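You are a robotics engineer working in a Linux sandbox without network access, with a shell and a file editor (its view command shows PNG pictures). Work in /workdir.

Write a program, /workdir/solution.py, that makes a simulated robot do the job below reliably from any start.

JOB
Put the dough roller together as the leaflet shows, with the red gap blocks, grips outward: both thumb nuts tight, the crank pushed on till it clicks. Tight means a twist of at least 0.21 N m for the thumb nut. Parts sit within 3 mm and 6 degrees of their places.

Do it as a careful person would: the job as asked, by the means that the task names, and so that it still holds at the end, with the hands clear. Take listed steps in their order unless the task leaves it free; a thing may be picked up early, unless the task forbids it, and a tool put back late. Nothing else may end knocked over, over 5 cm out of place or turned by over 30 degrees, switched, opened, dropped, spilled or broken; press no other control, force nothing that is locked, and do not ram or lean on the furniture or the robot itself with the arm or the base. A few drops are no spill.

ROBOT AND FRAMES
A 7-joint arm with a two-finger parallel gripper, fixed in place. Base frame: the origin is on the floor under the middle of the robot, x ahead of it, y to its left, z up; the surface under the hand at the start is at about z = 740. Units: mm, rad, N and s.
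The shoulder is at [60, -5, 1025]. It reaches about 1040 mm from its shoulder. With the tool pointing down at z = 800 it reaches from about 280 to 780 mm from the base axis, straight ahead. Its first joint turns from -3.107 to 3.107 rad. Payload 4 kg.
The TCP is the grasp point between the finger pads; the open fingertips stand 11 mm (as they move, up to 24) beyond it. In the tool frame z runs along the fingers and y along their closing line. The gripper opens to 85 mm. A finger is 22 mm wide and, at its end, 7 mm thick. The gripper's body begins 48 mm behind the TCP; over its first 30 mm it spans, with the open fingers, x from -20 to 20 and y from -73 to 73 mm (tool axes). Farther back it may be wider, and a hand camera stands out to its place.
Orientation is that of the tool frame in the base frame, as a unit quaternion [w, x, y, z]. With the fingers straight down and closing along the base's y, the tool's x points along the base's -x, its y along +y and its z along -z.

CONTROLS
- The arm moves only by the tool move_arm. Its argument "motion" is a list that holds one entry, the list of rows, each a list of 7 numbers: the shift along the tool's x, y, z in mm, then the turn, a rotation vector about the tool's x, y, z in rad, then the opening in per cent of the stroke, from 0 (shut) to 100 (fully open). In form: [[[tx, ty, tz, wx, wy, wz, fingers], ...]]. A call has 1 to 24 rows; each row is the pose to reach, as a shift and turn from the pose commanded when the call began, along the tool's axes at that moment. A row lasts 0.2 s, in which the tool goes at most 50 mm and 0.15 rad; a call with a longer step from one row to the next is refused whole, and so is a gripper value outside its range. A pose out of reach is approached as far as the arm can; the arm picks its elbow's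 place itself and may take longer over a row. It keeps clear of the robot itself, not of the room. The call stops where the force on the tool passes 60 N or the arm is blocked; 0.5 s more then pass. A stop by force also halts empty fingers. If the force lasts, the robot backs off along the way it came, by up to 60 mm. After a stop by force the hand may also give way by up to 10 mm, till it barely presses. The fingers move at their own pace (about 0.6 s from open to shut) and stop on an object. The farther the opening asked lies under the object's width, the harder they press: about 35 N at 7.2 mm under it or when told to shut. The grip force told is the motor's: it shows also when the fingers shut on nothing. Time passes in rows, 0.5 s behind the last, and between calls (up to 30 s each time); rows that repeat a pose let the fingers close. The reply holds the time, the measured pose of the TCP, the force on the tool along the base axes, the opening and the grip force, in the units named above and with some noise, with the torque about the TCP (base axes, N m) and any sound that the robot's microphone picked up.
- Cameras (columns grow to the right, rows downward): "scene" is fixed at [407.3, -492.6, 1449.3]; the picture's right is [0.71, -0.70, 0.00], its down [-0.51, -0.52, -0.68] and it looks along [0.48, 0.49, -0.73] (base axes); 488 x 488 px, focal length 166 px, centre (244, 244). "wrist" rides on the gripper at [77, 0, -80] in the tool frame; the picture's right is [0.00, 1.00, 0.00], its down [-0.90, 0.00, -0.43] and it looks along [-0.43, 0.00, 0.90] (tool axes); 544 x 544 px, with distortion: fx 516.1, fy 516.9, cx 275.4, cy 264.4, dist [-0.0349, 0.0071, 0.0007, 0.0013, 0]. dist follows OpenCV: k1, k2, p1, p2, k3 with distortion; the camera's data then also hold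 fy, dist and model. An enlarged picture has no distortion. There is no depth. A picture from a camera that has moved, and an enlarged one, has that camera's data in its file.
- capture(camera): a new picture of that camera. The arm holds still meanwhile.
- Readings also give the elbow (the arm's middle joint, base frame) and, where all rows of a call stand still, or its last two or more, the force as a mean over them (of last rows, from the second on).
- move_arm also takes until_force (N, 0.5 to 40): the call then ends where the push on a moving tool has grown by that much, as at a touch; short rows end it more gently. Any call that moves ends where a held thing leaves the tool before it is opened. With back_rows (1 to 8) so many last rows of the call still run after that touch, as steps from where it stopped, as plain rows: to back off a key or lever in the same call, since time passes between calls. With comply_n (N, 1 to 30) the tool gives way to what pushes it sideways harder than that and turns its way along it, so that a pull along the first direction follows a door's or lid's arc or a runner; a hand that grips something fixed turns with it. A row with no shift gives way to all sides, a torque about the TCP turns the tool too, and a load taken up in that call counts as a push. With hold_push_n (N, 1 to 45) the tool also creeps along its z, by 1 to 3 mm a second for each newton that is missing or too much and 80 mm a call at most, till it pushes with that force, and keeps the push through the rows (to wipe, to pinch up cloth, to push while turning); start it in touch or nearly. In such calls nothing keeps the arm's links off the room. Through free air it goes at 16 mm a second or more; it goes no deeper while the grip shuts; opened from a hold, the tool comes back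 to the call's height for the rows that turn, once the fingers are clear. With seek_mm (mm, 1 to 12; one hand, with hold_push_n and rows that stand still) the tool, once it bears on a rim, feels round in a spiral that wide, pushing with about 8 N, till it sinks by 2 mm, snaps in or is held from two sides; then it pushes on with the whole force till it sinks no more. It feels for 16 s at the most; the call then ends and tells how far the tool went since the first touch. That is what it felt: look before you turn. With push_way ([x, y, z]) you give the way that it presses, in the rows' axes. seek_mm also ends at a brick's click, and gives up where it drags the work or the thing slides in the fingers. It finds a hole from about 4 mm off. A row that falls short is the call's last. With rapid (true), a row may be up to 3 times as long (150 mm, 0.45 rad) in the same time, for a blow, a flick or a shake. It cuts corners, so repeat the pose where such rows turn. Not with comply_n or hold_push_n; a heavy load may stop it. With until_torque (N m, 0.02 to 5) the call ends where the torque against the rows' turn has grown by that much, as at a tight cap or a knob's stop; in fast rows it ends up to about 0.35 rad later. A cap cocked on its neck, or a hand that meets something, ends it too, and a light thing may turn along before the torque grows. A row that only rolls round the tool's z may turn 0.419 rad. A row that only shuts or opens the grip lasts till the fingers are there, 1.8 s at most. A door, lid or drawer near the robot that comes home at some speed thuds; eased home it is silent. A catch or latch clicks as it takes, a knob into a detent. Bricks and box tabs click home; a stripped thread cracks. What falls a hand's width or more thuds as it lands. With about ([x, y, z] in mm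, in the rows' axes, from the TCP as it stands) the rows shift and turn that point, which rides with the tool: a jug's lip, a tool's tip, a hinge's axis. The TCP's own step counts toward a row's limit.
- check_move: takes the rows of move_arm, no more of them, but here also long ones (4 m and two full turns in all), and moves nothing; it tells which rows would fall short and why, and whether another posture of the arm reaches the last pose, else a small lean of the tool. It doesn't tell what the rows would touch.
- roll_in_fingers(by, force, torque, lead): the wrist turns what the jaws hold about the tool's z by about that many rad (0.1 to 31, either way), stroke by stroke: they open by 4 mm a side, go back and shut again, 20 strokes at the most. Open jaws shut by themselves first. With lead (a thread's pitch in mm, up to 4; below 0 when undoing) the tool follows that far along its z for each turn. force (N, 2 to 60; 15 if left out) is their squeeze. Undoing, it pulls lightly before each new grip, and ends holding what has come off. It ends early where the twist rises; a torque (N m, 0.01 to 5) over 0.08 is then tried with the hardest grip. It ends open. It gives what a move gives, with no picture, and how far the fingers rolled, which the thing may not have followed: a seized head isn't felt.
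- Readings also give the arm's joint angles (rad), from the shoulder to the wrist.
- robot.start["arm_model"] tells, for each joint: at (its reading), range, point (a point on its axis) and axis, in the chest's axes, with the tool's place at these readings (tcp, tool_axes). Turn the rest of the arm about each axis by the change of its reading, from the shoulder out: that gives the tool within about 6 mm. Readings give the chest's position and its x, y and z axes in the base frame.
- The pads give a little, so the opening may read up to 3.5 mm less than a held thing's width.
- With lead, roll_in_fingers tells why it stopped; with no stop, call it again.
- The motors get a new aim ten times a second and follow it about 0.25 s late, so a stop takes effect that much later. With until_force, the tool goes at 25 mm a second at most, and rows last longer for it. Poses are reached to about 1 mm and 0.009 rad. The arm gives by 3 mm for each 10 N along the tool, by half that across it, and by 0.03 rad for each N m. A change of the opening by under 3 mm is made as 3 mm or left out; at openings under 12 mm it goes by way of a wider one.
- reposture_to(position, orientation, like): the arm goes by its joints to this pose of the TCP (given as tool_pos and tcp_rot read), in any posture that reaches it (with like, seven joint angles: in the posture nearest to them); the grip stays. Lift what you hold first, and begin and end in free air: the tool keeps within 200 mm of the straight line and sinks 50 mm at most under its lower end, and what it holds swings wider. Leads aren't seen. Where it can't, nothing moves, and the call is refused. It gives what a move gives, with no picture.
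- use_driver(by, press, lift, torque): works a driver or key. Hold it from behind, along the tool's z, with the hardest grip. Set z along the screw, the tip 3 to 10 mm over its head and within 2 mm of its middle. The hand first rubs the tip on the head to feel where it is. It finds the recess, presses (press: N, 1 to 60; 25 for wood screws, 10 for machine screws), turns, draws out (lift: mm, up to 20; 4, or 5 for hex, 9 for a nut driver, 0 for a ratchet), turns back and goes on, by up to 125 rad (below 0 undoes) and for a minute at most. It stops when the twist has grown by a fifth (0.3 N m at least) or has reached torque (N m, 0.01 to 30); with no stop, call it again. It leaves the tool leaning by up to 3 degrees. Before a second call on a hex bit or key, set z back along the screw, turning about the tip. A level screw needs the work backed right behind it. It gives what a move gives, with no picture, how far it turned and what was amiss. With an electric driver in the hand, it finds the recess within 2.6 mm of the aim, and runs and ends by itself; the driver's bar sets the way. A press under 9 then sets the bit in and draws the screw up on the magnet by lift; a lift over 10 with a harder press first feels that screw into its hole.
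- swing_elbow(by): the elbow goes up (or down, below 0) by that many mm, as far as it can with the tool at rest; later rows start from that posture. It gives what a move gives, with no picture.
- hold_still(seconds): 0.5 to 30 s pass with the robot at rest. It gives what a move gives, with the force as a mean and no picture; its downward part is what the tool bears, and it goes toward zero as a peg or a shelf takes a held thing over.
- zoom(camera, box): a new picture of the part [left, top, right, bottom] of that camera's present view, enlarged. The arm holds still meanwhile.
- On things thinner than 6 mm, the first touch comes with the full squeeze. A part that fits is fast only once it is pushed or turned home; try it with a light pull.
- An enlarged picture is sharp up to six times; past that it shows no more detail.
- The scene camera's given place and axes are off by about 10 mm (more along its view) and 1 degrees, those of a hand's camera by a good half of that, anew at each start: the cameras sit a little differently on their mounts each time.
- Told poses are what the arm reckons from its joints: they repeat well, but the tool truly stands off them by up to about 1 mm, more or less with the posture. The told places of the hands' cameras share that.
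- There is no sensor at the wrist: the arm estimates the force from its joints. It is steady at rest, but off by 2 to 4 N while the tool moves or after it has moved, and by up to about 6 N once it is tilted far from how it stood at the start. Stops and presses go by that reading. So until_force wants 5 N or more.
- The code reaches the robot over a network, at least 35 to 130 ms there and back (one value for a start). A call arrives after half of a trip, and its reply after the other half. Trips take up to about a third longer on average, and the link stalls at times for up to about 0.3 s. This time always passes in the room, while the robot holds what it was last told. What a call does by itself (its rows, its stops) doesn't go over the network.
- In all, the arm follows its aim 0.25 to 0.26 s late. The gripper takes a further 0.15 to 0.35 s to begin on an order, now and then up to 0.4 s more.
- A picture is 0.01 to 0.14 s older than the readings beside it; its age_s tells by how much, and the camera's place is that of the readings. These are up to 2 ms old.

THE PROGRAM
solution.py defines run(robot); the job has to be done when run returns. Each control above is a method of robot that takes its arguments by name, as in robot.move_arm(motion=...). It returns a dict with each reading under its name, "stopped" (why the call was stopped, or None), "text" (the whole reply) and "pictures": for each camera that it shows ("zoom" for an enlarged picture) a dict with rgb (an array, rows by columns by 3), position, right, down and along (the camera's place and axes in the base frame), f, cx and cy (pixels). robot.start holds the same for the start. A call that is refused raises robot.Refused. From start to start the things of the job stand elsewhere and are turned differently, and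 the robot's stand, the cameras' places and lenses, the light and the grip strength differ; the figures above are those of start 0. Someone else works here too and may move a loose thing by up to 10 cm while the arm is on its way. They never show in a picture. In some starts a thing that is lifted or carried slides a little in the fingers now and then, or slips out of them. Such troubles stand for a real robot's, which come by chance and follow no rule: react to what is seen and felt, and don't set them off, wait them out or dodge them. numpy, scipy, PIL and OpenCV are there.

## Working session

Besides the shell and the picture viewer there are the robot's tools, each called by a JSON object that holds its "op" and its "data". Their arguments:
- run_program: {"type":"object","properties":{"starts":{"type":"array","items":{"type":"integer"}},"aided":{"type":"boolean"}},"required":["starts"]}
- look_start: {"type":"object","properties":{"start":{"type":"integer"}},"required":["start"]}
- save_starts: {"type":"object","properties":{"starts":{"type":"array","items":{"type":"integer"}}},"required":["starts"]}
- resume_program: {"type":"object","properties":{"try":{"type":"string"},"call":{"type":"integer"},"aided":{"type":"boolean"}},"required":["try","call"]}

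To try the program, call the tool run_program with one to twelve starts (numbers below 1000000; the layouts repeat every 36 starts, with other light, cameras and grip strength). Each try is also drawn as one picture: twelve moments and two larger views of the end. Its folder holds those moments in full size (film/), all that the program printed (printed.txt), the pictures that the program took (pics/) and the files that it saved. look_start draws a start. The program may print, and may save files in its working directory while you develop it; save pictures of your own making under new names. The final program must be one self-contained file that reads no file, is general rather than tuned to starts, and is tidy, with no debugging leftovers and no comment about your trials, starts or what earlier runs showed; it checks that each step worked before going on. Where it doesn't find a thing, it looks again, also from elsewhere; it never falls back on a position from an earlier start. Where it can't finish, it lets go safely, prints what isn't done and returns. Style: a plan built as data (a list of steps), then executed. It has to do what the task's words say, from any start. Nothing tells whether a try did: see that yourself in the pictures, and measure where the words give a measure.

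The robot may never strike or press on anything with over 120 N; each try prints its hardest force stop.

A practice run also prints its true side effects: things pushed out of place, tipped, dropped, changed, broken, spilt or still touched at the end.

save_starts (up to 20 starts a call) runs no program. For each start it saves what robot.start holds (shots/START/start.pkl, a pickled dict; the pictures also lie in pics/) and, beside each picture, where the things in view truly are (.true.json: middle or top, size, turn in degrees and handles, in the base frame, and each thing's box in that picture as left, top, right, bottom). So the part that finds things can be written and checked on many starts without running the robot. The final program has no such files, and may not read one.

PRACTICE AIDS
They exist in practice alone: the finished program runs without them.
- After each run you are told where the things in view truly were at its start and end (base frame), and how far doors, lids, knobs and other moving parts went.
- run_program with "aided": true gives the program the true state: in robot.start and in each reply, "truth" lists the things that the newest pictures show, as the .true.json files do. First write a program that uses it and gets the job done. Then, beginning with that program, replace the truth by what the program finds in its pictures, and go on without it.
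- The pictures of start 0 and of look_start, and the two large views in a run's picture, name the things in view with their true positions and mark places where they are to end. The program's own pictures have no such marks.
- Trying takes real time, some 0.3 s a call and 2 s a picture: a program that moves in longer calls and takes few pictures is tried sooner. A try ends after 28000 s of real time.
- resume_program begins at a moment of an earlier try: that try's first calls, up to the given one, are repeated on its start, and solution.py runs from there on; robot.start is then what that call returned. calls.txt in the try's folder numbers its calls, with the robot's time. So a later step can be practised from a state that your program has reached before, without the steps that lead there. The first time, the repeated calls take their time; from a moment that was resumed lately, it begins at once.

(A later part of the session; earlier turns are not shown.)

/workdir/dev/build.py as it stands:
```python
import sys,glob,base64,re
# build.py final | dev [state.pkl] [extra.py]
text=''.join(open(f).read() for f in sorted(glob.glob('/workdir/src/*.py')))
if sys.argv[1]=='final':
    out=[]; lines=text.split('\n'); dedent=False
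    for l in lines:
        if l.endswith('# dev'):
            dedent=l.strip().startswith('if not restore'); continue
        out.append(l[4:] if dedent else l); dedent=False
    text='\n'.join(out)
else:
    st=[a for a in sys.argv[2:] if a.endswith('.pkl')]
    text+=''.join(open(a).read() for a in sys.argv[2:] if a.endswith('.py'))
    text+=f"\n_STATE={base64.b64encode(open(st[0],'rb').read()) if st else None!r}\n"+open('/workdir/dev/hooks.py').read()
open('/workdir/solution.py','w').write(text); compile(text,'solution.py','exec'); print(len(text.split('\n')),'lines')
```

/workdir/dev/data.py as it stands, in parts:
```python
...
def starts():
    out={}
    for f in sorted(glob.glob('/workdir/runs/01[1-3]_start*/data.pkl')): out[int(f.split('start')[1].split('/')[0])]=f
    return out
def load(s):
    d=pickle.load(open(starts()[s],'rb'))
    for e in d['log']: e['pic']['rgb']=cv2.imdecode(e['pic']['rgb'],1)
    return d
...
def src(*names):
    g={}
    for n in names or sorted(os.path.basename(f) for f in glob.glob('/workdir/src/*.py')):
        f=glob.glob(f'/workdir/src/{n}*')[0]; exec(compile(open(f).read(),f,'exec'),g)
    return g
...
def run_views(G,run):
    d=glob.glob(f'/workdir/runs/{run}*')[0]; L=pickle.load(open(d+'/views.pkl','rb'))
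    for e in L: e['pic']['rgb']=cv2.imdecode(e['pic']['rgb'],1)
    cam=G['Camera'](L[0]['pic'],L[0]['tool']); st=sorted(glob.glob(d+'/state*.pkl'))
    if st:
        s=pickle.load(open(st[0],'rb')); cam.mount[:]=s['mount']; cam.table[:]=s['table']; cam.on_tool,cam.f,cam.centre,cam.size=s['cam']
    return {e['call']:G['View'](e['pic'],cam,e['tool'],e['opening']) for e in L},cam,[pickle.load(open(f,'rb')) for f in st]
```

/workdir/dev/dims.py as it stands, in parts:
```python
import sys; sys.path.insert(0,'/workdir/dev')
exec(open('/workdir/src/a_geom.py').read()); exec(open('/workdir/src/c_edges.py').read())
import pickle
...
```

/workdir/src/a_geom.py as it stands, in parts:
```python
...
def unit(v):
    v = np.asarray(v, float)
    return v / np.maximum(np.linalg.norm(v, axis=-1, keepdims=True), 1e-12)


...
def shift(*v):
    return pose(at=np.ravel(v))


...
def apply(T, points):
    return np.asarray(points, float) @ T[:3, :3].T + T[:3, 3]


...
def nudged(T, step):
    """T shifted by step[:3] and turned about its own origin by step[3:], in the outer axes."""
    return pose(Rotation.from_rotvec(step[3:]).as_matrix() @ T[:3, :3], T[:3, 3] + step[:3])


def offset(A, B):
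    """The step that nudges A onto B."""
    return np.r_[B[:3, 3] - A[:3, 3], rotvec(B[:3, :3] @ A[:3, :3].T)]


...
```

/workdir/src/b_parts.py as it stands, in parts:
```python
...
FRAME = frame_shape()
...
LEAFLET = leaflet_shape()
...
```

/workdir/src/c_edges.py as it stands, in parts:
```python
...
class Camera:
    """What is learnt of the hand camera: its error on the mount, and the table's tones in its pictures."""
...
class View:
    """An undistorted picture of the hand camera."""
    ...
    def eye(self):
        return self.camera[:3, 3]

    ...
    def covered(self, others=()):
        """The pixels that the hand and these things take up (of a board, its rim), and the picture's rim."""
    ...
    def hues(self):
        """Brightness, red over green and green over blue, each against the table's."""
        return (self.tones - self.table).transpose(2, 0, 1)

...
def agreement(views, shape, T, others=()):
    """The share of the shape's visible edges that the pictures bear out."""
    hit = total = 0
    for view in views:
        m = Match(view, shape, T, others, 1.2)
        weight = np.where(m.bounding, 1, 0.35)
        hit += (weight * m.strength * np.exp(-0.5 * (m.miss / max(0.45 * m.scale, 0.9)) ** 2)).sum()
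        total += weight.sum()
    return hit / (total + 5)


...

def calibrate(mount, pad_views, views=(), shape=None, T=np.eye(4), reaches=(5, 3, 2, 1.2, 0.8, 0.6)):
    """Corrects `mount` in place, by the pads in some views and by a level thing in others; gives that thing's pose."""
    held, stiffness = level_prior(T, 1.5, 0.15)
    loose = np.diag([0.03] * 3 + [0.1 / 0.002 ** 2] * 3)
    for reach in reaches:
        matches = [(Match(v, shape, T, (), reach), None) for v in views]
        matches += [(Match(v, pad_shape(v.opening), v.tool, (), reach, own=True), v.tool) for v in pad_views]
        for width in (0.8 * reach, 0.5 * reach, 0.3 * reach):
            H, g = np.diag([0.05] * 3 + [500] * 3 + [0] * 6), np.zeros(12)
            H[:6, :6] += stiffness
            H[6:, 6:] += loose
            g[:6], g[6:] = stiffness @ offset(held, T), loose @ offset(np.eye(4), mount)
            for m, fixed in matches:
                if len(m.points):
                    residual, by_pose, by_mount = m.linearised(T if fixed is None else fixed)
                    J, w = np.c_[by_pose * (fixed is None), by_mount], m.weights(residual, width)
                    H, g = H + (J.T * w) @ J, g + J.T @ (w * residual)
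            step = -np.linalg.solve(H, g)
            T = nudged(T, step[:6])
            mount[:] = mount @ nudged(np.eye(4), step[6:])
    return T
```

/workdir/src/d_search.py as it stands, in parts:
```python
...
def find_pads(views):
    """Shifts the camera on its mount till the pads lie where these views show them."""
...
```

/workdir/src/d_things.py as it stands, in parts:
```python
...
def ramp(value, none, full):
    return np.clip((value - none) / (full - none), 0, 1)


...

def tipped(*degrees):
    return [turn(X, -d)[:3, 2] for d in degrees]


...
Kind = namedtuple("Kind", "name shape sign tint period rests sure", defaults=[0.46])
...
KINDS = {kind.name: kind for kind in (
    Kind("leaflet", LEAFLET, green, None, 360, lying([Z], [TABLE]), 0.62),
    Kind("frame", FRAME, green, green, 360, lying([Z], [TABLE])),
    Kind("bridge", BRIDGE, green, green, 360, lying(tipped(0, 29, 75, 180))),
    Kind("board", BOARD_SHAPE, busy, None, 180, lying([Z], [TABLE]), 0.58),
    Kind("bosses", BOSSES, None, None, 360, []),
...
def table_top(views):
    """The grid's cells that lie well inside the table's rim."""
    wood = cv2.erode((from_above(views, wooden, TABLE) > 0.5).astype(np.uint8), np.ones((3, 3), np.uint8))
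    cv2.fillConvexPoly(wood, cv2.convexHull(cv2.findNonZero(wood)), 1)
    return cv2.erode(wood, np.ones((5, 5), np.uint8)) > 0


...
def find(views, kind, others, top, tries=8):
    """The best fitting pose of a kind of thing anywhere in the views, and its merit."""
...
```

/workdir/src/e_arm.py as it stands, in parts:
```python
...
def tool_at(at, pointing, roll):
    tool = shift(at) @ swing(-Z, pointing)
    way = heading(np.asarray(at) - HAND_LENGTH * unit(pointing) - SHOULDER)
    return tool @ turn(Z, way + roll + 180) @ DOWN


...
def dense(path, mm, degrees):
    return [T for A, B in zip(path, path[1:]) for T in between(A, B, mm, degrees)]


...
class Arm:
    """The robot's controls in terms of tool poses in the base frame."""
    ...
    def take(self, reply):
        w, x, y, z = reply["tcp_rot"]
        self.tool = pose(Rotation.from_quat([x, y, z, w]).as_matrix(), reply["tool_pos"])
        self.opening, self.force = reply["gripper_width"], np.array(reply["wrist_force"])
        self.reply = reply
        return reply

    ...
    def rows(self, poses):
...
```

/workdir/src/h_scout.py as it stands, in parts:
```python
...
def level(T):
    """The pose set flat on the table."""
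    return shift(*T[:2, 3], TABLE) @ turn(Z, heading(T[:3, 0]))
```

View /workdir/dev/m.png

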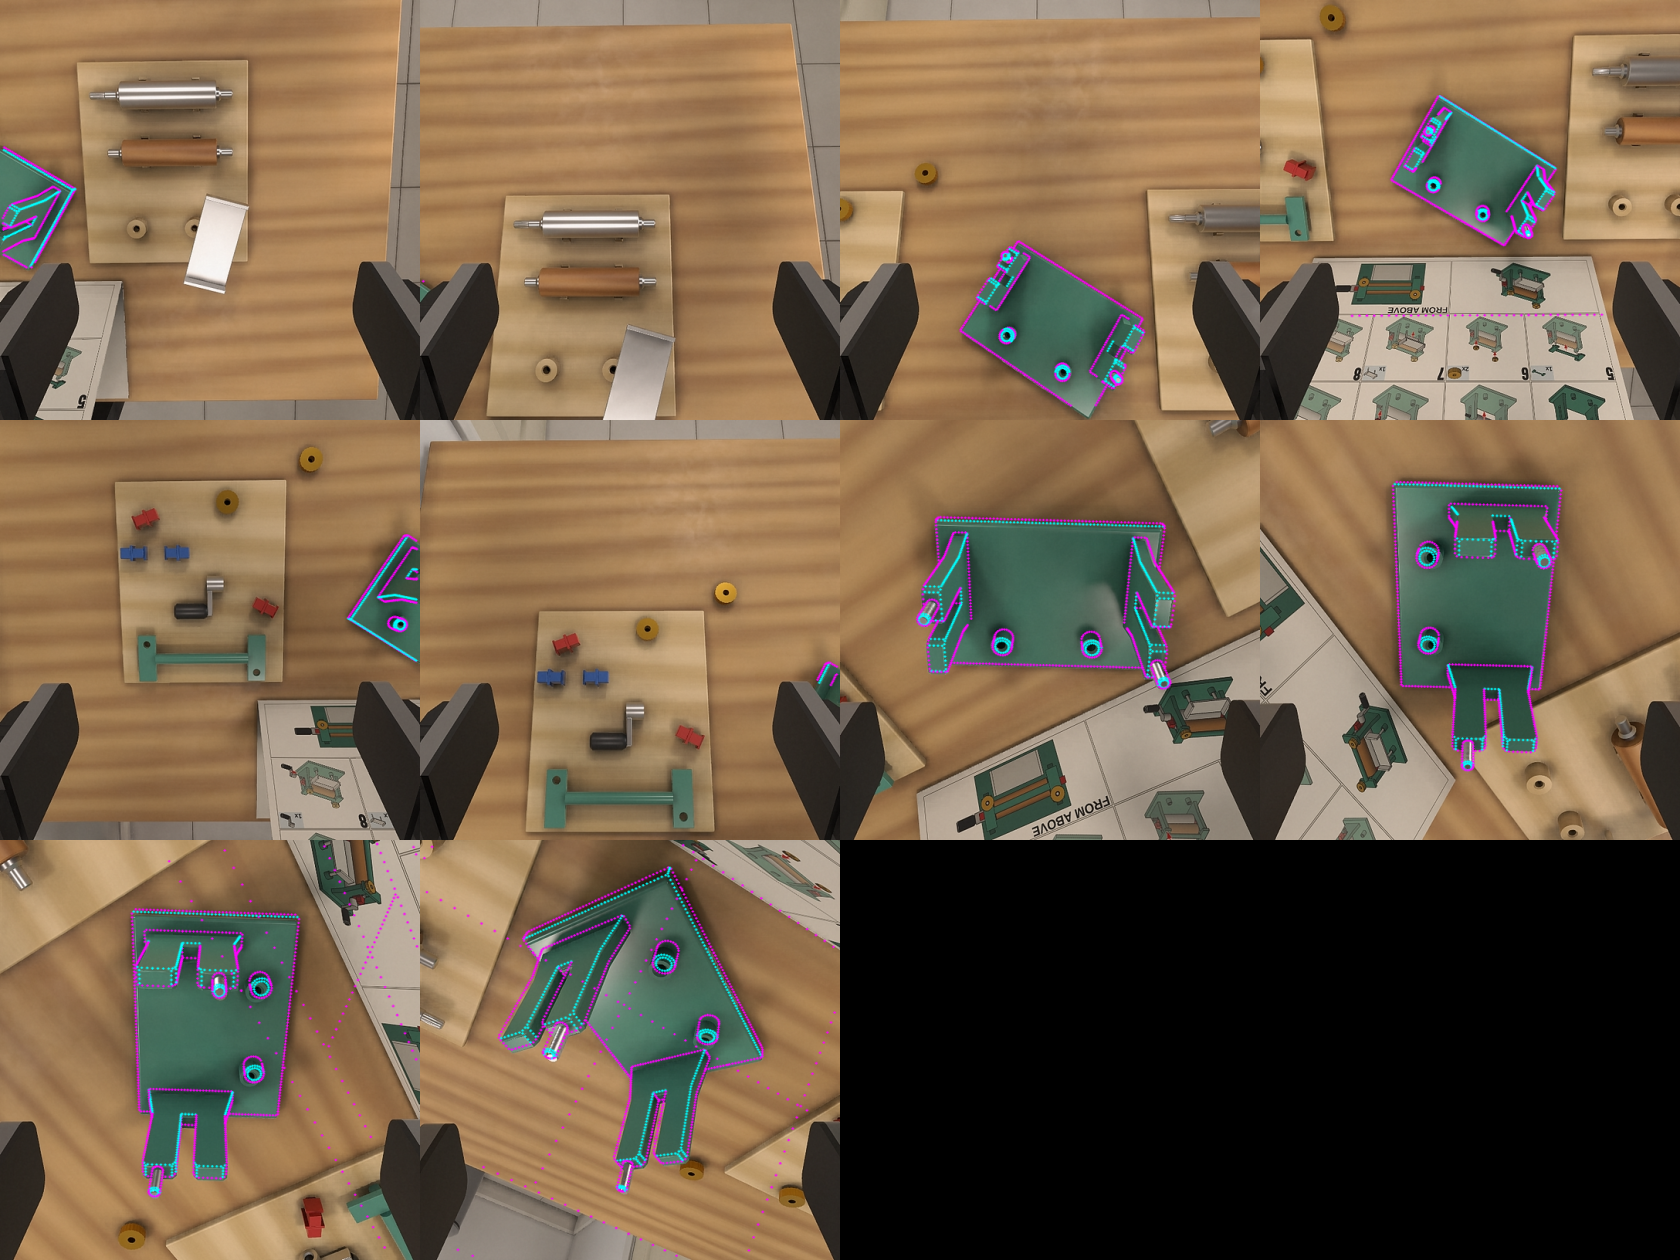

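```bash
cd /workdir && grep -o "wrist_force: [^|]*" runs/014_start4/replies.txt | tr -d '[],' | awk '{m=sqrt($2^2+$3^2+$4^2); if(m>x)x=m} END{print "max force",x}'; sed -n '24p;25p' runs/014_start4/replies.txt | cut -c1-700
python - <<'E'
s=open('/workdir/src/c_edges.py').read()
s=s.replace("return hit / (total + 5)","return hit / max(total + 5, 0.15 * len(shape.marks))")
s=s.replace("reaches=(5, 3, 2, 1.2, 0.8, 0.6)):\n    \"\"\"Corrects","reaches=(9, 8, 6, 5, 4, 3, 2, 1.2, 0.8, 0.6)):\n    \"\"\"Corrects")
s=s.replace("(), reach, own=True), v.tool) for v in pad_views]","(), min(reach, 2), own=True), v.tool) for v in pad_views]")
open('/workdir/src/c_edges.py','w').write(s)
s=open('/workdir/src/d_things.py').read()
s=s.replace('Kind("leaflet", LEAFLET, green, None,','Kind("leaflet", LEAFLET, green, paper,')
s=s.replace('''def tipped(''','''def paper(view):
    return ramp(view.hues()[2], -0.06, -0.14)


def tipped(''')
open('/workdir/src/d_things.py','w').write(s)
E
cat > dev/t10.py <<'E'
from data import *
import time
G=src(); globals().update(G)
np.set_printoptions(precision=1,suppress=True,linewidth=200)
for s in sorted(starts())[int(sys.argv[1])::2]+(['014_start4'] if sys.argv[1]=='0' else []):
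    if isinstance(s,str):
        V,cam,S=run_views(G,s); V=list(V.values()); sv,fv=V[:6],V[6:10]; cam.mount[:]=np.eye(4); d=load(4)
    else:
        d=load(s); cam=Camera(d['log'][0]['pic'],d['log'][0]['tool'])
        sv,fv=[[View(e['pic'],cam,e['tool'],e['opening']) for e in d['log'] if e['tag']==t] for t in ('survey','frame')]
    find_pads(sv[::2]); cam.table[:]=np.median(np.concatenate([v.tones[~v.covered()][::7] for v in sv]),0)
    top=table_top(sv); t0=time.time()
    m,L=find(sv,KINDS['leaflet'],[],top); t1=time.time()-t0
    e=min([np.linalg.norm(apply(L,LEAFLET.middle)-t['centre']) for t in d['truth'] if 'leaflet' in t['name']]+[999])
    m2,F=find(sv,KINDS['frame'],[(LEAFLET,L)],top)
    m0=cam.mount.copy(); out=[]
    for k in range(3):
        cam.mount[:]=m0; rng=np.random.default_rng(k)
        F2=calibrate(cam.mount,sv,fv,FRAME,level(nudged(F,np.r_[rng.normal(0,2.5,3),0,0,rng.normal(0,.01)]*(k>0))))
        out.append(agreement(fv,FRAME,F2))
    print(s,'leaflet %.2f D%.0f %.0fs'%(m,e,t1),'frame %.2f'%m2,'cal',' '.join('%.2f'%a for a in out),flush=True)
E
cd dev && time (timeout 560 python t10.py 0 > o0 & timeout 560 python t10.py 1 > o1; wait); cat o0 o1
```

```text
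max force 8.37377
24 check_move {} every row is in reach
25 move_arm {} time_s: 26.1 | tool_pos: [598.4, -39.6, 1062.2] | tcp_rot: [0.0, 0.967, -0.256, -0.001] | wrist_force: [-0.8, 0.8, 1.5] | moment: [-0.14, -0.06, 0.08] | gripper_width: 85.3 | finger_force: 0.1 | joint angles: [-0.176, 0.578, -0.204, 1.023, 0.11, 1.55, -0.517] | elbow: [284.1, -46.0, 1377.9] | joints allow a turn about the tool's z of: [2.793, -4.014] | chest position: [-0.1, -0.0, 1024.7] | chest axes: [[1.0, -0.0001, 0.0], [0.0001, 1.0, -0.0001], [0.0, 0.0001, 1.0]]
0 leaflet 0.66 D3 6s frame 0.57 cal 0.65 0.65 0.65
2 leaflet 0.86 D3 5s frame 0.65 cal 0.62 0.62 0.62
4 leaflet 0.76 D7 6s frame 0.65 cal 0.66 0.66 0.66
6 leaflet 0.64 D4 6s frame 0.57 cal 0.60 0.60 0.60
8 leaflet 0.66 D2 6s frame 0.54 cal 0.65 0.65 0.65
10 leaflet 0.67 D5 7s frame 0.66 cal 0.69 0.69 0.69
13 leaflet 0.78 D6 7s frame 0.66 cal 0.60 0.60 0.60
16 leaflet 0.67 D4 7s frame 0.61 cal 0.64 0.64 0.64
24 leaflet 0.84 D2 6s frame 0.68 cal 0.66 0.66 0.66
32 leaflet 0.66 D5 6s frame 0.51 cal 0.66 0.66 0.66
014_start4 leaflet 0.78 D7 5s frame 0.60 cal 0.65 0.65 0.65
1 leaflet 0.64 D5 4s frame 0.54 cal 0.61 0.61 0.61
3 leaflet 0.68 D3 6s frame 0.65 cal 0.66 0.66 0.66
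5 leaflet 0.72 D4 6s frame 0.65 cal 0.66 0.66 0.66
7 leaflet 0.76 D3 6s frame 0.65 cal 0.67 0.67 0.67
9 leaflet 0.78 D5 9s frame 0.67 cal 0.64 0.64 0.64
11 leaflet 0.75 D5 6s frame 0.68 cal 0.65 0.65 0.65
15 leaflet 0.71 D4 6s frame 0.56 cal 0.58 0.58 0.58
21 leaflet 0.70 D1 6s frame 0.58 cal 0.63 0.63 0.63
26 leaflet 0.76 D4 4s frame 0.66 cal 0.67 0.67 0.67
34 leaflet 0.80 D4 5s frame 0.64 cal 0.68 0.68 0.68
real	1m54.696s
user	3m30.574s
sys	0m2.184s
```

```bash
cd /workdir
python dev/build.py dev
```

```text
1636 lines
```

{"op": "run_program", "data": {"starts": [4]}}

```text
start 4: the program ran to its end; ended at 114 s after 72 calls; force stops 0; side effects: none; picture: runs/015_start4/film.png
truly, at the start (base frame, mm): dough roller frame middle [528.0, 7.0, 813.0], turned -122.0 degrees; steel roller middle [664.0, -240.0, 768.0], turned 0.0 degrees; wooden roller middle [589.0, -250.0, 768.0], turned 0.0 degrees; feed table middle [476.0, -309.0, 789.0], turned -15.0 degrees; red gap block middle [542.0, 244.0, 764.0], turned 63.0 degrees; red gap block middle [659.0, 401.0, 764.0], turned -69.0 degrees; top bridge middle [472.0, 330.0, 765.0], turned 90.0 degrees; thumb nut middle [734.0, 184.0, 747.0], turned -34.0 degrees; thumb nut middle [680.0, 294.0, 757.0], turned -43.0 degrees; roller crank middle [554.0, 333.0, 761.0], turned 180.0 degrees; roller board middle [570.0, -240.0, 755.0], turned 90.0 degrees; dough roller leaflet middle [305.0, 40.0, 873.0], turned 90.0 degrees
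truly, at the end (base frame, mm): dough roller frame middle [528.0, 7.0, 813.0], turned -122.0 degrees; steel roller middle [529.0, -11.0, 820.0], turned -128.0 degrees; wooden roller middle [588.0, -250.0, 768.0], turned 0.0 degrees; feed table middle [475.0, -309.0, 789.0], turned -15.0 degrees; red gap block middle [542.0, 244.0, 764.0], turned 63.0 degrees; red gap block middle [659.0, 401.0, 764.0], turned -69.0 degrees; top bridge middle [472.0, 330.0, 765.0], turned 90.0 degrees; thumb nut middle [734.0, 184.0, 747.0], turned -34.0 degrees; thumb nut middle [680.0, 294.0, 757.0], turned -43.0 degrees; roller crank middle [554.0, 333.0, 761.0], turned 180.0 degrees; dough roller leaflet middle [305.0, 40.0, 873.0], turned 90.0 degrees; roller board middle [569.0, -240.0, 755.0], turned 90.0 degrees; crank board middle [570.0, 330.0, 745.0], turned 90.0 degrees; blue gap block middle [615.0, 361.0, 763.0], turned -90.0 degrees
Stopped: the arm was stopped on its way (stopped in row 19: the held thing left the tool; the commanded pose is now the measured one). Not done: steel roller into the slots; red gap block into the slot, crank side; red gap block into the slot, other side; wooden roller into the slots; bridge onto the studs; thumb nut tight on its stud, crank side; thumb nut tight on its stud, other side; feed table into its sockets; crank pushed on till it clicks.
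```

```bash
cd /workdir && d=$(ls -d runs/* | tail -1) && echo $d && grep -v stock $d/log.txt | cut -c1-300
```

```text
runs/015_start4
  41    49s c10 calibrated [0.8 6.1 -4.6 | 0.4 -0.5 0.4] 0.68
  41    49s c46 STEP steel roller into the slots
  49    88s c47 inspect steel roller 0.67 <664.1 -250.2 767.2 yaw90 tilt0>
  52    88s c48 plan steel roller site 1 width 36 cost 0 2.02 4.36 lean 0.15 10.11 roll -67.53 54.39 early 0.00 open 54 54 tries 0
  59    96s c48 before grasp 0.67 [0.0 -0.1 0.2 | 0.3 -0.0 -0.0]
  66   106s c48 gripped 35.60 42.00 [2.7 0.0 0.7]
  68   107s c48 lifted 35.60 [-0.1 -0.5 -3.4]
```

```bash
cd /workdir && cut -c1-330 runs/015_start4/replies.txt | sed 's/joint angles.*//' | tail -14; ls runs/015_start4
```

```text
59 zoom {'camera': 'wrist', 'box': [0.0, 0.0, 544.0, 544.0]} 
60 move_arm {} time_s: 97.6 | tool_pos: [663.2, -250.6, 835.3] | tcp_rot: [0.001, -0.705, 0.71, 0.001] | wrist_force: [-0.4, 1.0, 0.8] | moment: [-0.09, -0.03, 0.07] | gripper_width: 54.3 | finger_force: 0.1 | 
61 move_arm {} time_s: 98.4 | tool_pos: [664.7, -250.0, 835.3] | tcp_rot: [-0.003, 0.708, -0.707, -0.004] | wrist_force: [-0.3, 0.4, 0.9] | moment: [-0.04, -0.18, 0.07] | gripper_width: 54.3 | finger_force: 0.1 | 
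62 move_arm {} time_s: 99.3 | tool_pos: [664.6, -250.2, 835.6] | tcp_rot: [-0.002, 0.708, -0.707, -0.005] | wrist_force: [-0.1, 0.3, 0.9] | mean force: [-0.23, 0.32, 0.93] | moment: [0.02, -0.13, 0.09] | gripper_width: 54.3 | finger_force: 0.1 | 
63 move_arm {'until_force': 9} time_s: 102.1 | tool_pos: [664.8, -249.9, 779.7] | tcp_rot: [0.005, -0.706, 0.708, 0.005] | wrist_force: [-0.1, -1.0, 0.9] | moment: [0.08, 0.07, 0.16] | gripper_width: 54.1 | finger_force: 0.0 | 
64 move_arm {} time_s: 102.9 | tool_pos: [664.9, -249.9, 781.1] | tcp_rot: [0.004, -0.706, 0.708, 0.0] | wrist_force: [0.2, -0.7, 0.6] | moment: [0.0, 0.04, 0.04] | gripper_width: 54.3 | finger_force: 0.0 | 
65 move_arm {} time_s: 103.6 | tool_pos: [663.0, -249.3, 780.1] | tcp_rot: [0.001, -0.706, 0.708, 0.006] | wrist_force: [0.5, -0.6, 0.4] | moment: [0.03, 0.07, 0.04] | gripper_width: 54.3 | finger_force: 0.2 | 
66 move_arm {} time_s: 105.5 | tool_pos: [663.7, -249.4, 779.9] | tcp_rot: [0.003, -0.706, 0.708, 0.004] | wrist_force: [2.7, 0.0, 0.7] | mean force: [1.95, -0.33, 0.63] | moment: [-0.04, -0.03, -0.03] | gripper_width: 35.6 | finger_force: 42.0 | 
67 move_arm {} time_s: 106.4 | tool_pos: [663.0, -250.8, 799.9] | tcp_rot: [0.001, -0.706, 0.708, 0.005] | wrist_force: [-0.2, -0.5, -3.7] | moment: [0.11, -0.04, -0.14] | gripper_width: 35.6 | finger_force: 42.4 | 
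68 move_arm {} time_s: 107.3 | tool_pos: [664.8, -249.7, 799.8] | tcp_rot: [0.001, -0.706, 0.708, 0.005] | wrist_force: [-0.1, -0.5, -3.4] | moment: [-0.07, -0.09, -0.04] | gripper_width: 35.6 | finger_force: 43.1 | 
69 check_move {} every row is in reach
70 move_arm {} time_s: 108.8 | tool_pos: [664.7, -250.1, 889.4] | tcp_rot: [0.004, -0.707, 0.708, 0.003] | wrist_force: [-0.5, 0.8, -2.7] | moment: [-0.07, -0.12, 0.07] | gripper_width: 35.6 | finger_force: 42.2 | 
71 move_arm {} time_s: 109.6 | tool_pos: [665.3, -251.1, 890.4] | tcp_rot: [-0.001, -0.706, 0.708, 0.003] | wrist_force: [-0.5, 0.8, -3.7] | moment: [-0.11, -0.06, 0.03] | gripper_width: 35.6 | finger_force: 42.2 | 
72 move_arm {} time_s: 114.0 | tool_pos: [526.9, 6.6, 976.1] | tcp_rot: [0.076, 0.87, 0.484, 0.045] | wrist_force: [-0.8, 0.1, -0.2] | moment: [0.06, -0.12, 0.11] | gripper_width: 18.7 | finger_force: 2.8 | 
calls.txt
film
film.png
log.txt
ov0045.jpg
ov0049.jpg
ov0059.jpg
pics
printed.txt
replies.txt
solution.py
state0041.pkl
views.pkl
```

View /workdir/runs/015_start4/film.png

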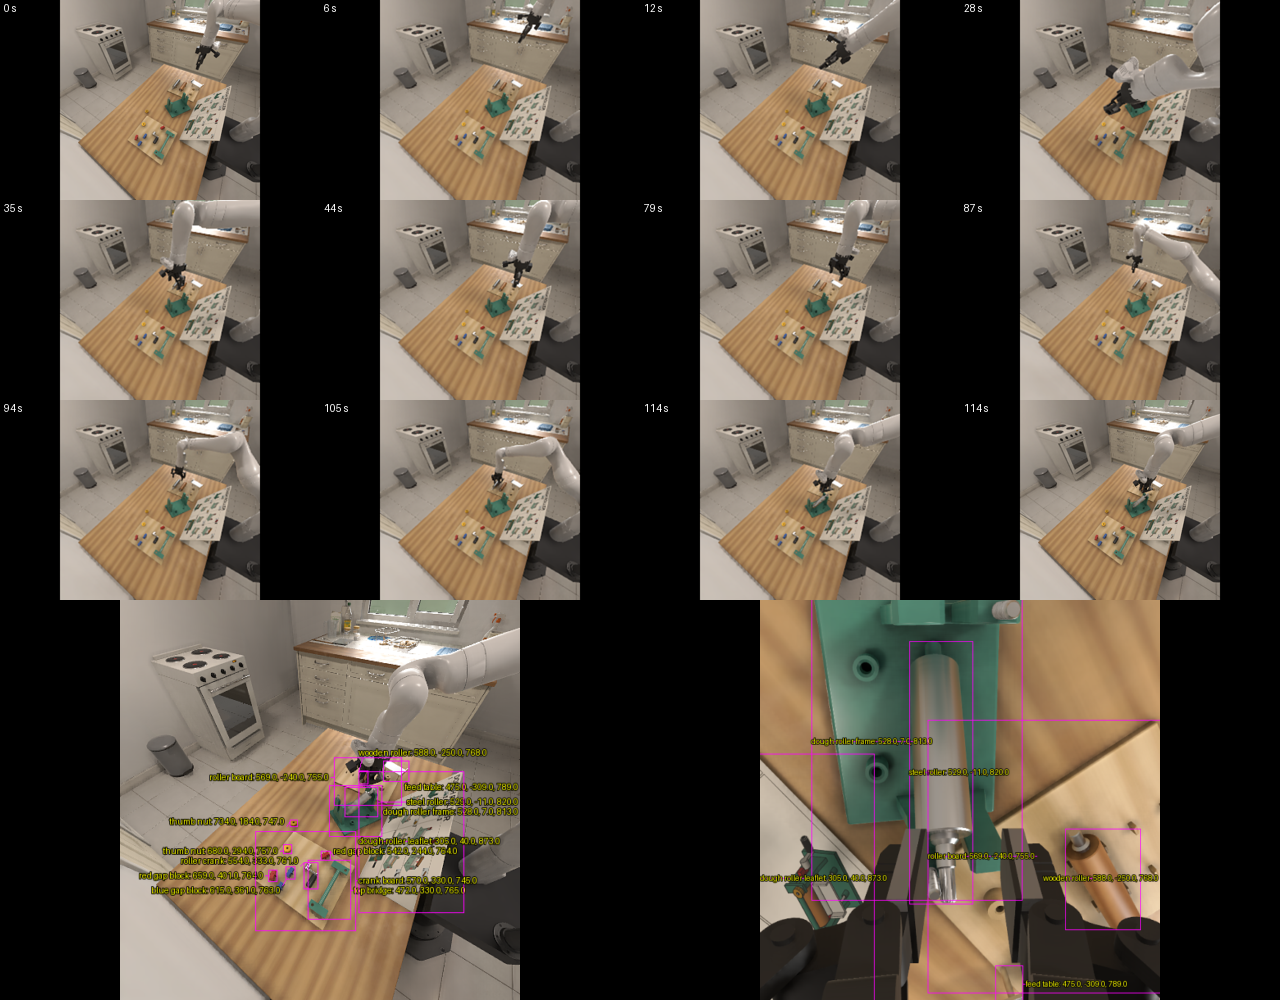

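```bash
cd /workdir && cat src/a_geom.py src/b_parts.py src/e_arm.py > solution.py && cat >> solution.py <<'E'
def run(robot):
    np.set_printoptions(precision=1,suppress=True,linewidth=200)
    a=Arm(robot); aim=[a.tool.copy()]; out=[]
    def mv(poses,tag,mm=45,**o):
        st=dense([aim[0],*poses],mm,8); t=a.tool; a.tool=aim[0]; rows=a.rows(st); a.tool=t
        r=a.take(robot.move_arm(motion=rows,**o)); aim[0]=st[-1]; e=offset(aim[0],a.tool)
        out.append(f"{tag} {e[:3]} {np.degrees(e[3:])} F{a.force} {r['stopped'] or ''}")
    P=tool_at((620,0,960),-Z,30); mv([shift(0,0,100)@P],'up'); mv([P],'start')
    for i in range(3): mv([P],'still')
    rng=np.random.default_rng(0)
    for i in range(5):
        mv([shift(unit(rng.normal(size=3))*30)@P,P],'return',10)
    for d in (.3,.6,.9,1.2,1.5,2,1.5,1,.5,0,-.5,-1): mv([shift(d,0,0)@P],f'x{d}')
    for d in (.4,.8,1.2,1.6,1,.5,0,-.5,-1): mv([shift(0,d,0)@P],f'y{d}')
    for i in range(3):
        mv([shift(0,0,10)@P],'rise',5); mv([P],'down',2,until_force=10); mv([shift(0,0,-10)@P],'down',2,until_force=10)
    for i in range(2):
        r=a.take(robot.hold_still(seconds=3)); e=offset(aim[0],a.tool); out.append(f'hold {e[:3]} {np.degrees(e[3:])}')
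    open('log.txt','w').write('\n'.join(out))
E
```

```text
(no output)
```

{"op": "run_program", "data": {"starts": [9], "aided": true}}

```text
start 9: the program ran to its end; ended at 54 s after 42 calls; force stops 0; side effects: none; picture: runs/016_start9/film.png
truly, at the start (base frame, mm): dough roller frame middle [661.0, 84.0, 813.0], turned -90.0 degrees; steel roller middle [538.0, 409.0, 768.0], turned 178.0 degrees; wooden roller middle [613.0, 416.0, 768.0], turned 178.0 degrees; feed table middle [754.0, 297.0, 762.0], turned -97.0 degrees; red gap block middle [514.0, -239.0, 764.0], turned -169.0 degrees; red gap block middle [647.0, -82.0, 764.0], turned -111.0 degrees; top bridge middle [732.0, -165.0, 765.0], turned -90.0 degrees; thumb nut middle [558.0, -115.0, 757.0], turned -104.0 degrees; thumb nut middle [475.0, -121.0, 747.0], turned 149.0 degrees; roller crank middle [650.0, -169.0, 761.0], turned 0.0 degrees
truly, at the end (base frame, mm): dough roller frame middle [661.0, 84.0, 813.0], turned -90.0 degrees; steel roller middle [538.0, 409.0, 768.0], turned 178.0 degrees; wooden roller middle [613.0, 416.0, 768.0], turned 178.0 degrees; feed table middle [754.0, 297.0, 762.0], turned -97.0 degrees; red gap block middle [514.0, -239.0, 764.0], turned -169.0 degrees; red gap block middle [647.0, -82.0, 764.0], turned -111.0 degrees; top bridge middle [732.0, -165.0, 765.0], turned -90.0 degrees; thumb nut middle [558.0, -115.0, 757.0], turned -104.0 degrees; thumb nut middle [475.0, -121.0, 747.0], turned 149.0 degrees; roller crank middle [650.0, -169.0, 761.0], turned 0.0 degrees; crank board middle [634.0, -165.0, 745.0], turned -90.0 degrees; blue gap block middle [589.0, -197.0, 763.0], turned 90.0 degrees; blue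 gap block middle [590.0, -255.0, 763.0], turned -90.0 degrees; dough roller leaflet middle [899.0, 129.0, 873.0], turned -91.0 degrees
```

```bash
cd /workdir && d=$(ls -d runs/* | tail -1) && cat $d/log.txt | tr -s ' '
```

```text
up [0.2 0.1 0.4] [0.2 0.2 0.1] F[-1.3 0.3 0.4] 
start [ 0. -0.5 0.1] [ 0.1 0.1 -0.2] F[-0.1 -0.3 1.4] 
still [-0.3 -0.6 -0.4] [ 0.1 0. -0.2] F[-0.2 -0.6 0.8] 
still [-0.2 -0.6 -0.2] [ 0.1 0. -0.2] F[-0.4 -0.7 0.6] 
still [-0.2 -0.6 -0.3] [ 0.1 0. -0.2] F[-0.3 -0.7 0.6] 
return [-0.8 -0.3 -0.2] [ 0.1 0.1 -0.2] F[-0.4 -0.4 2. ] 
return [-0.5 -0.3 -0.5] [-0. 0.1 -0.2] F[-0.2 -0.6 0.4] 
return [ 0.2 -0.5 -0.4] [ 0.1 0. -0.2] F[ 1.2 -0.4 1.8] 
return [-0.6 -0.5 -0.3] [ 0.1 0.1 -0.2] F[-1.2 -0.6 1.2] 
return [-0.4 -0.6 -0.8] [ 0.1 0.1 -0.2] F[-1.3 -0.8 0.3] 
x0.3 [ 0.2 -0.2 -0.3] [ 0.1 0. -0.2] F[-0.3 -0.6 -0.1] 
x0.6 [-0.1 -0.2 -0.5] [ 0.1 0. -0.2] F[-0.4 -0.5 0. ] 
x0.9 [-0.4 -0.2 -0.4] [ 0.1 0. -0.2] F[-0.3 -0.5 0. ] 
x1.2 [ 0. -0.1 -0.6] [ 0.1 0.1 -0.2] F[-0.9 -0.6 0.5] 
x1.5 [-0.3 -0.2 -0.2] [ 0.1 0. -0.2] F[-0.8 -0.7 0.6] 
x2 [ 0.1 0.1 -0.4] [ 0.1 0. -0.2] F[-0.5 -1.2 1.2] 
x1.5 [ 0.5 -0. -0.4] [ 0.1 0. -0.2] F[-0.5 -1.1 1.1] 
x1 [-0.1 -0.2 -0.4] [ 0.1 0. -0.2] F[ 0.2 -0.9 1.6] 
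x0.5 [ 0.5 -0.2 -0.4] [ 0.1 0. -0.2] F[ 0.1 -0.7 1.5] 
x0 [ 0.1 -0.5 -0.2] [ 0.1 0. -0.2] F[ 0.2 -0.1 1.7] 
x-0.5 [ 0.7 -0.5 -0.2] [ 0.1 0. -0.2] F[0.3 0. 1.6] 
x-1 [ 1.2 -0.5 -0.2] [ 0.1 0. -0.2] F[ 0.2 -0.1 1.7] 
y0.4 [ 0.2 -0.9 -0.2] [ 0.1 0. -0.2] F[ 0.3 -0.1 1.6] 
y0.8 [ 1. 0. -0.2] [ 0.1 0. -0.2] F[-0.9 -0.1 1. ] 
y1.2 [ 0.9 -0.4 -0.3] [ 0.1 0. -0.2] F[-0.8 -0.2 1. ] 
y1.6 [ 0.9 -0.9 -0.2] [ 0.1 0. -0.2] F[-0.9 -0.2 1. ] 
y1 [ 0.9 -0.2 -0.2] [ 0.1 0. -0.2] F[-0.9 -0.1 1. ] 
y0.5 [ 0.9 0.3 -0.2] [ 0.1 0. -0.2] F[-0.8 -0.3 0.9] 
y0 [ 0.9 -0.3 0. ] [ 0.1 0. -0.2] F[-0.8 -0.2 1.1] 
y-0.5 [ 0.9 0.3 -0.2] [ 0.1 0. -0.2] F[-1. -0.2 1.1] 
y-1 [ 0.7 -0.4 -0.4] [ 0.1 0. -0.2] F[-1.2 0.2 2. ] 
rise [ 0.2 -0.5 0.2] [ 0.1 0. -0.2] F[-0.3 0.1 1. ] 
down [ 1. -0.5 -0.1] [ 0.1 0.1 -0.2] F[-0.9 -1.5 2. ] 
down [ 0.1 -0.7 -0.6] [ 0.1 0. -0.2] F[-0.5 -1.8 1.9] 
rise [ 0.3 -0. 0.3] [ 0.1 0. -0.2] F[-1.4 0. 0.6] 
down [ 0.1 -0.2 -0.2] [ 0.1 0.1 -0.2] F[0.8 0.1 2.4] 
down [ 0.8 -0.1 0. ] [ 0.1 0. -0.2] F[-0.4 -0.1 1.5] 
rise [ 0.7 -0.3 -0.2] [ 0.1 0. -0.2] F[ 0.3 0.3 -0.3] 
down [ 0.4 -0.5 -0.8] [ 0.1 0.1 -0.2] F[-0.2 0.1 1.3] 
down [ 0.8 0.5 -0.3] [ 0.1 0. -0.2] F[-0.1 -0.4 1. ] 
hold [ 0.8 0.4 -0.2] [ 0.1 0. -0.2]
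hold [ 0.8 0.4 -0.2] [ 0.1 0. -0.2]
```

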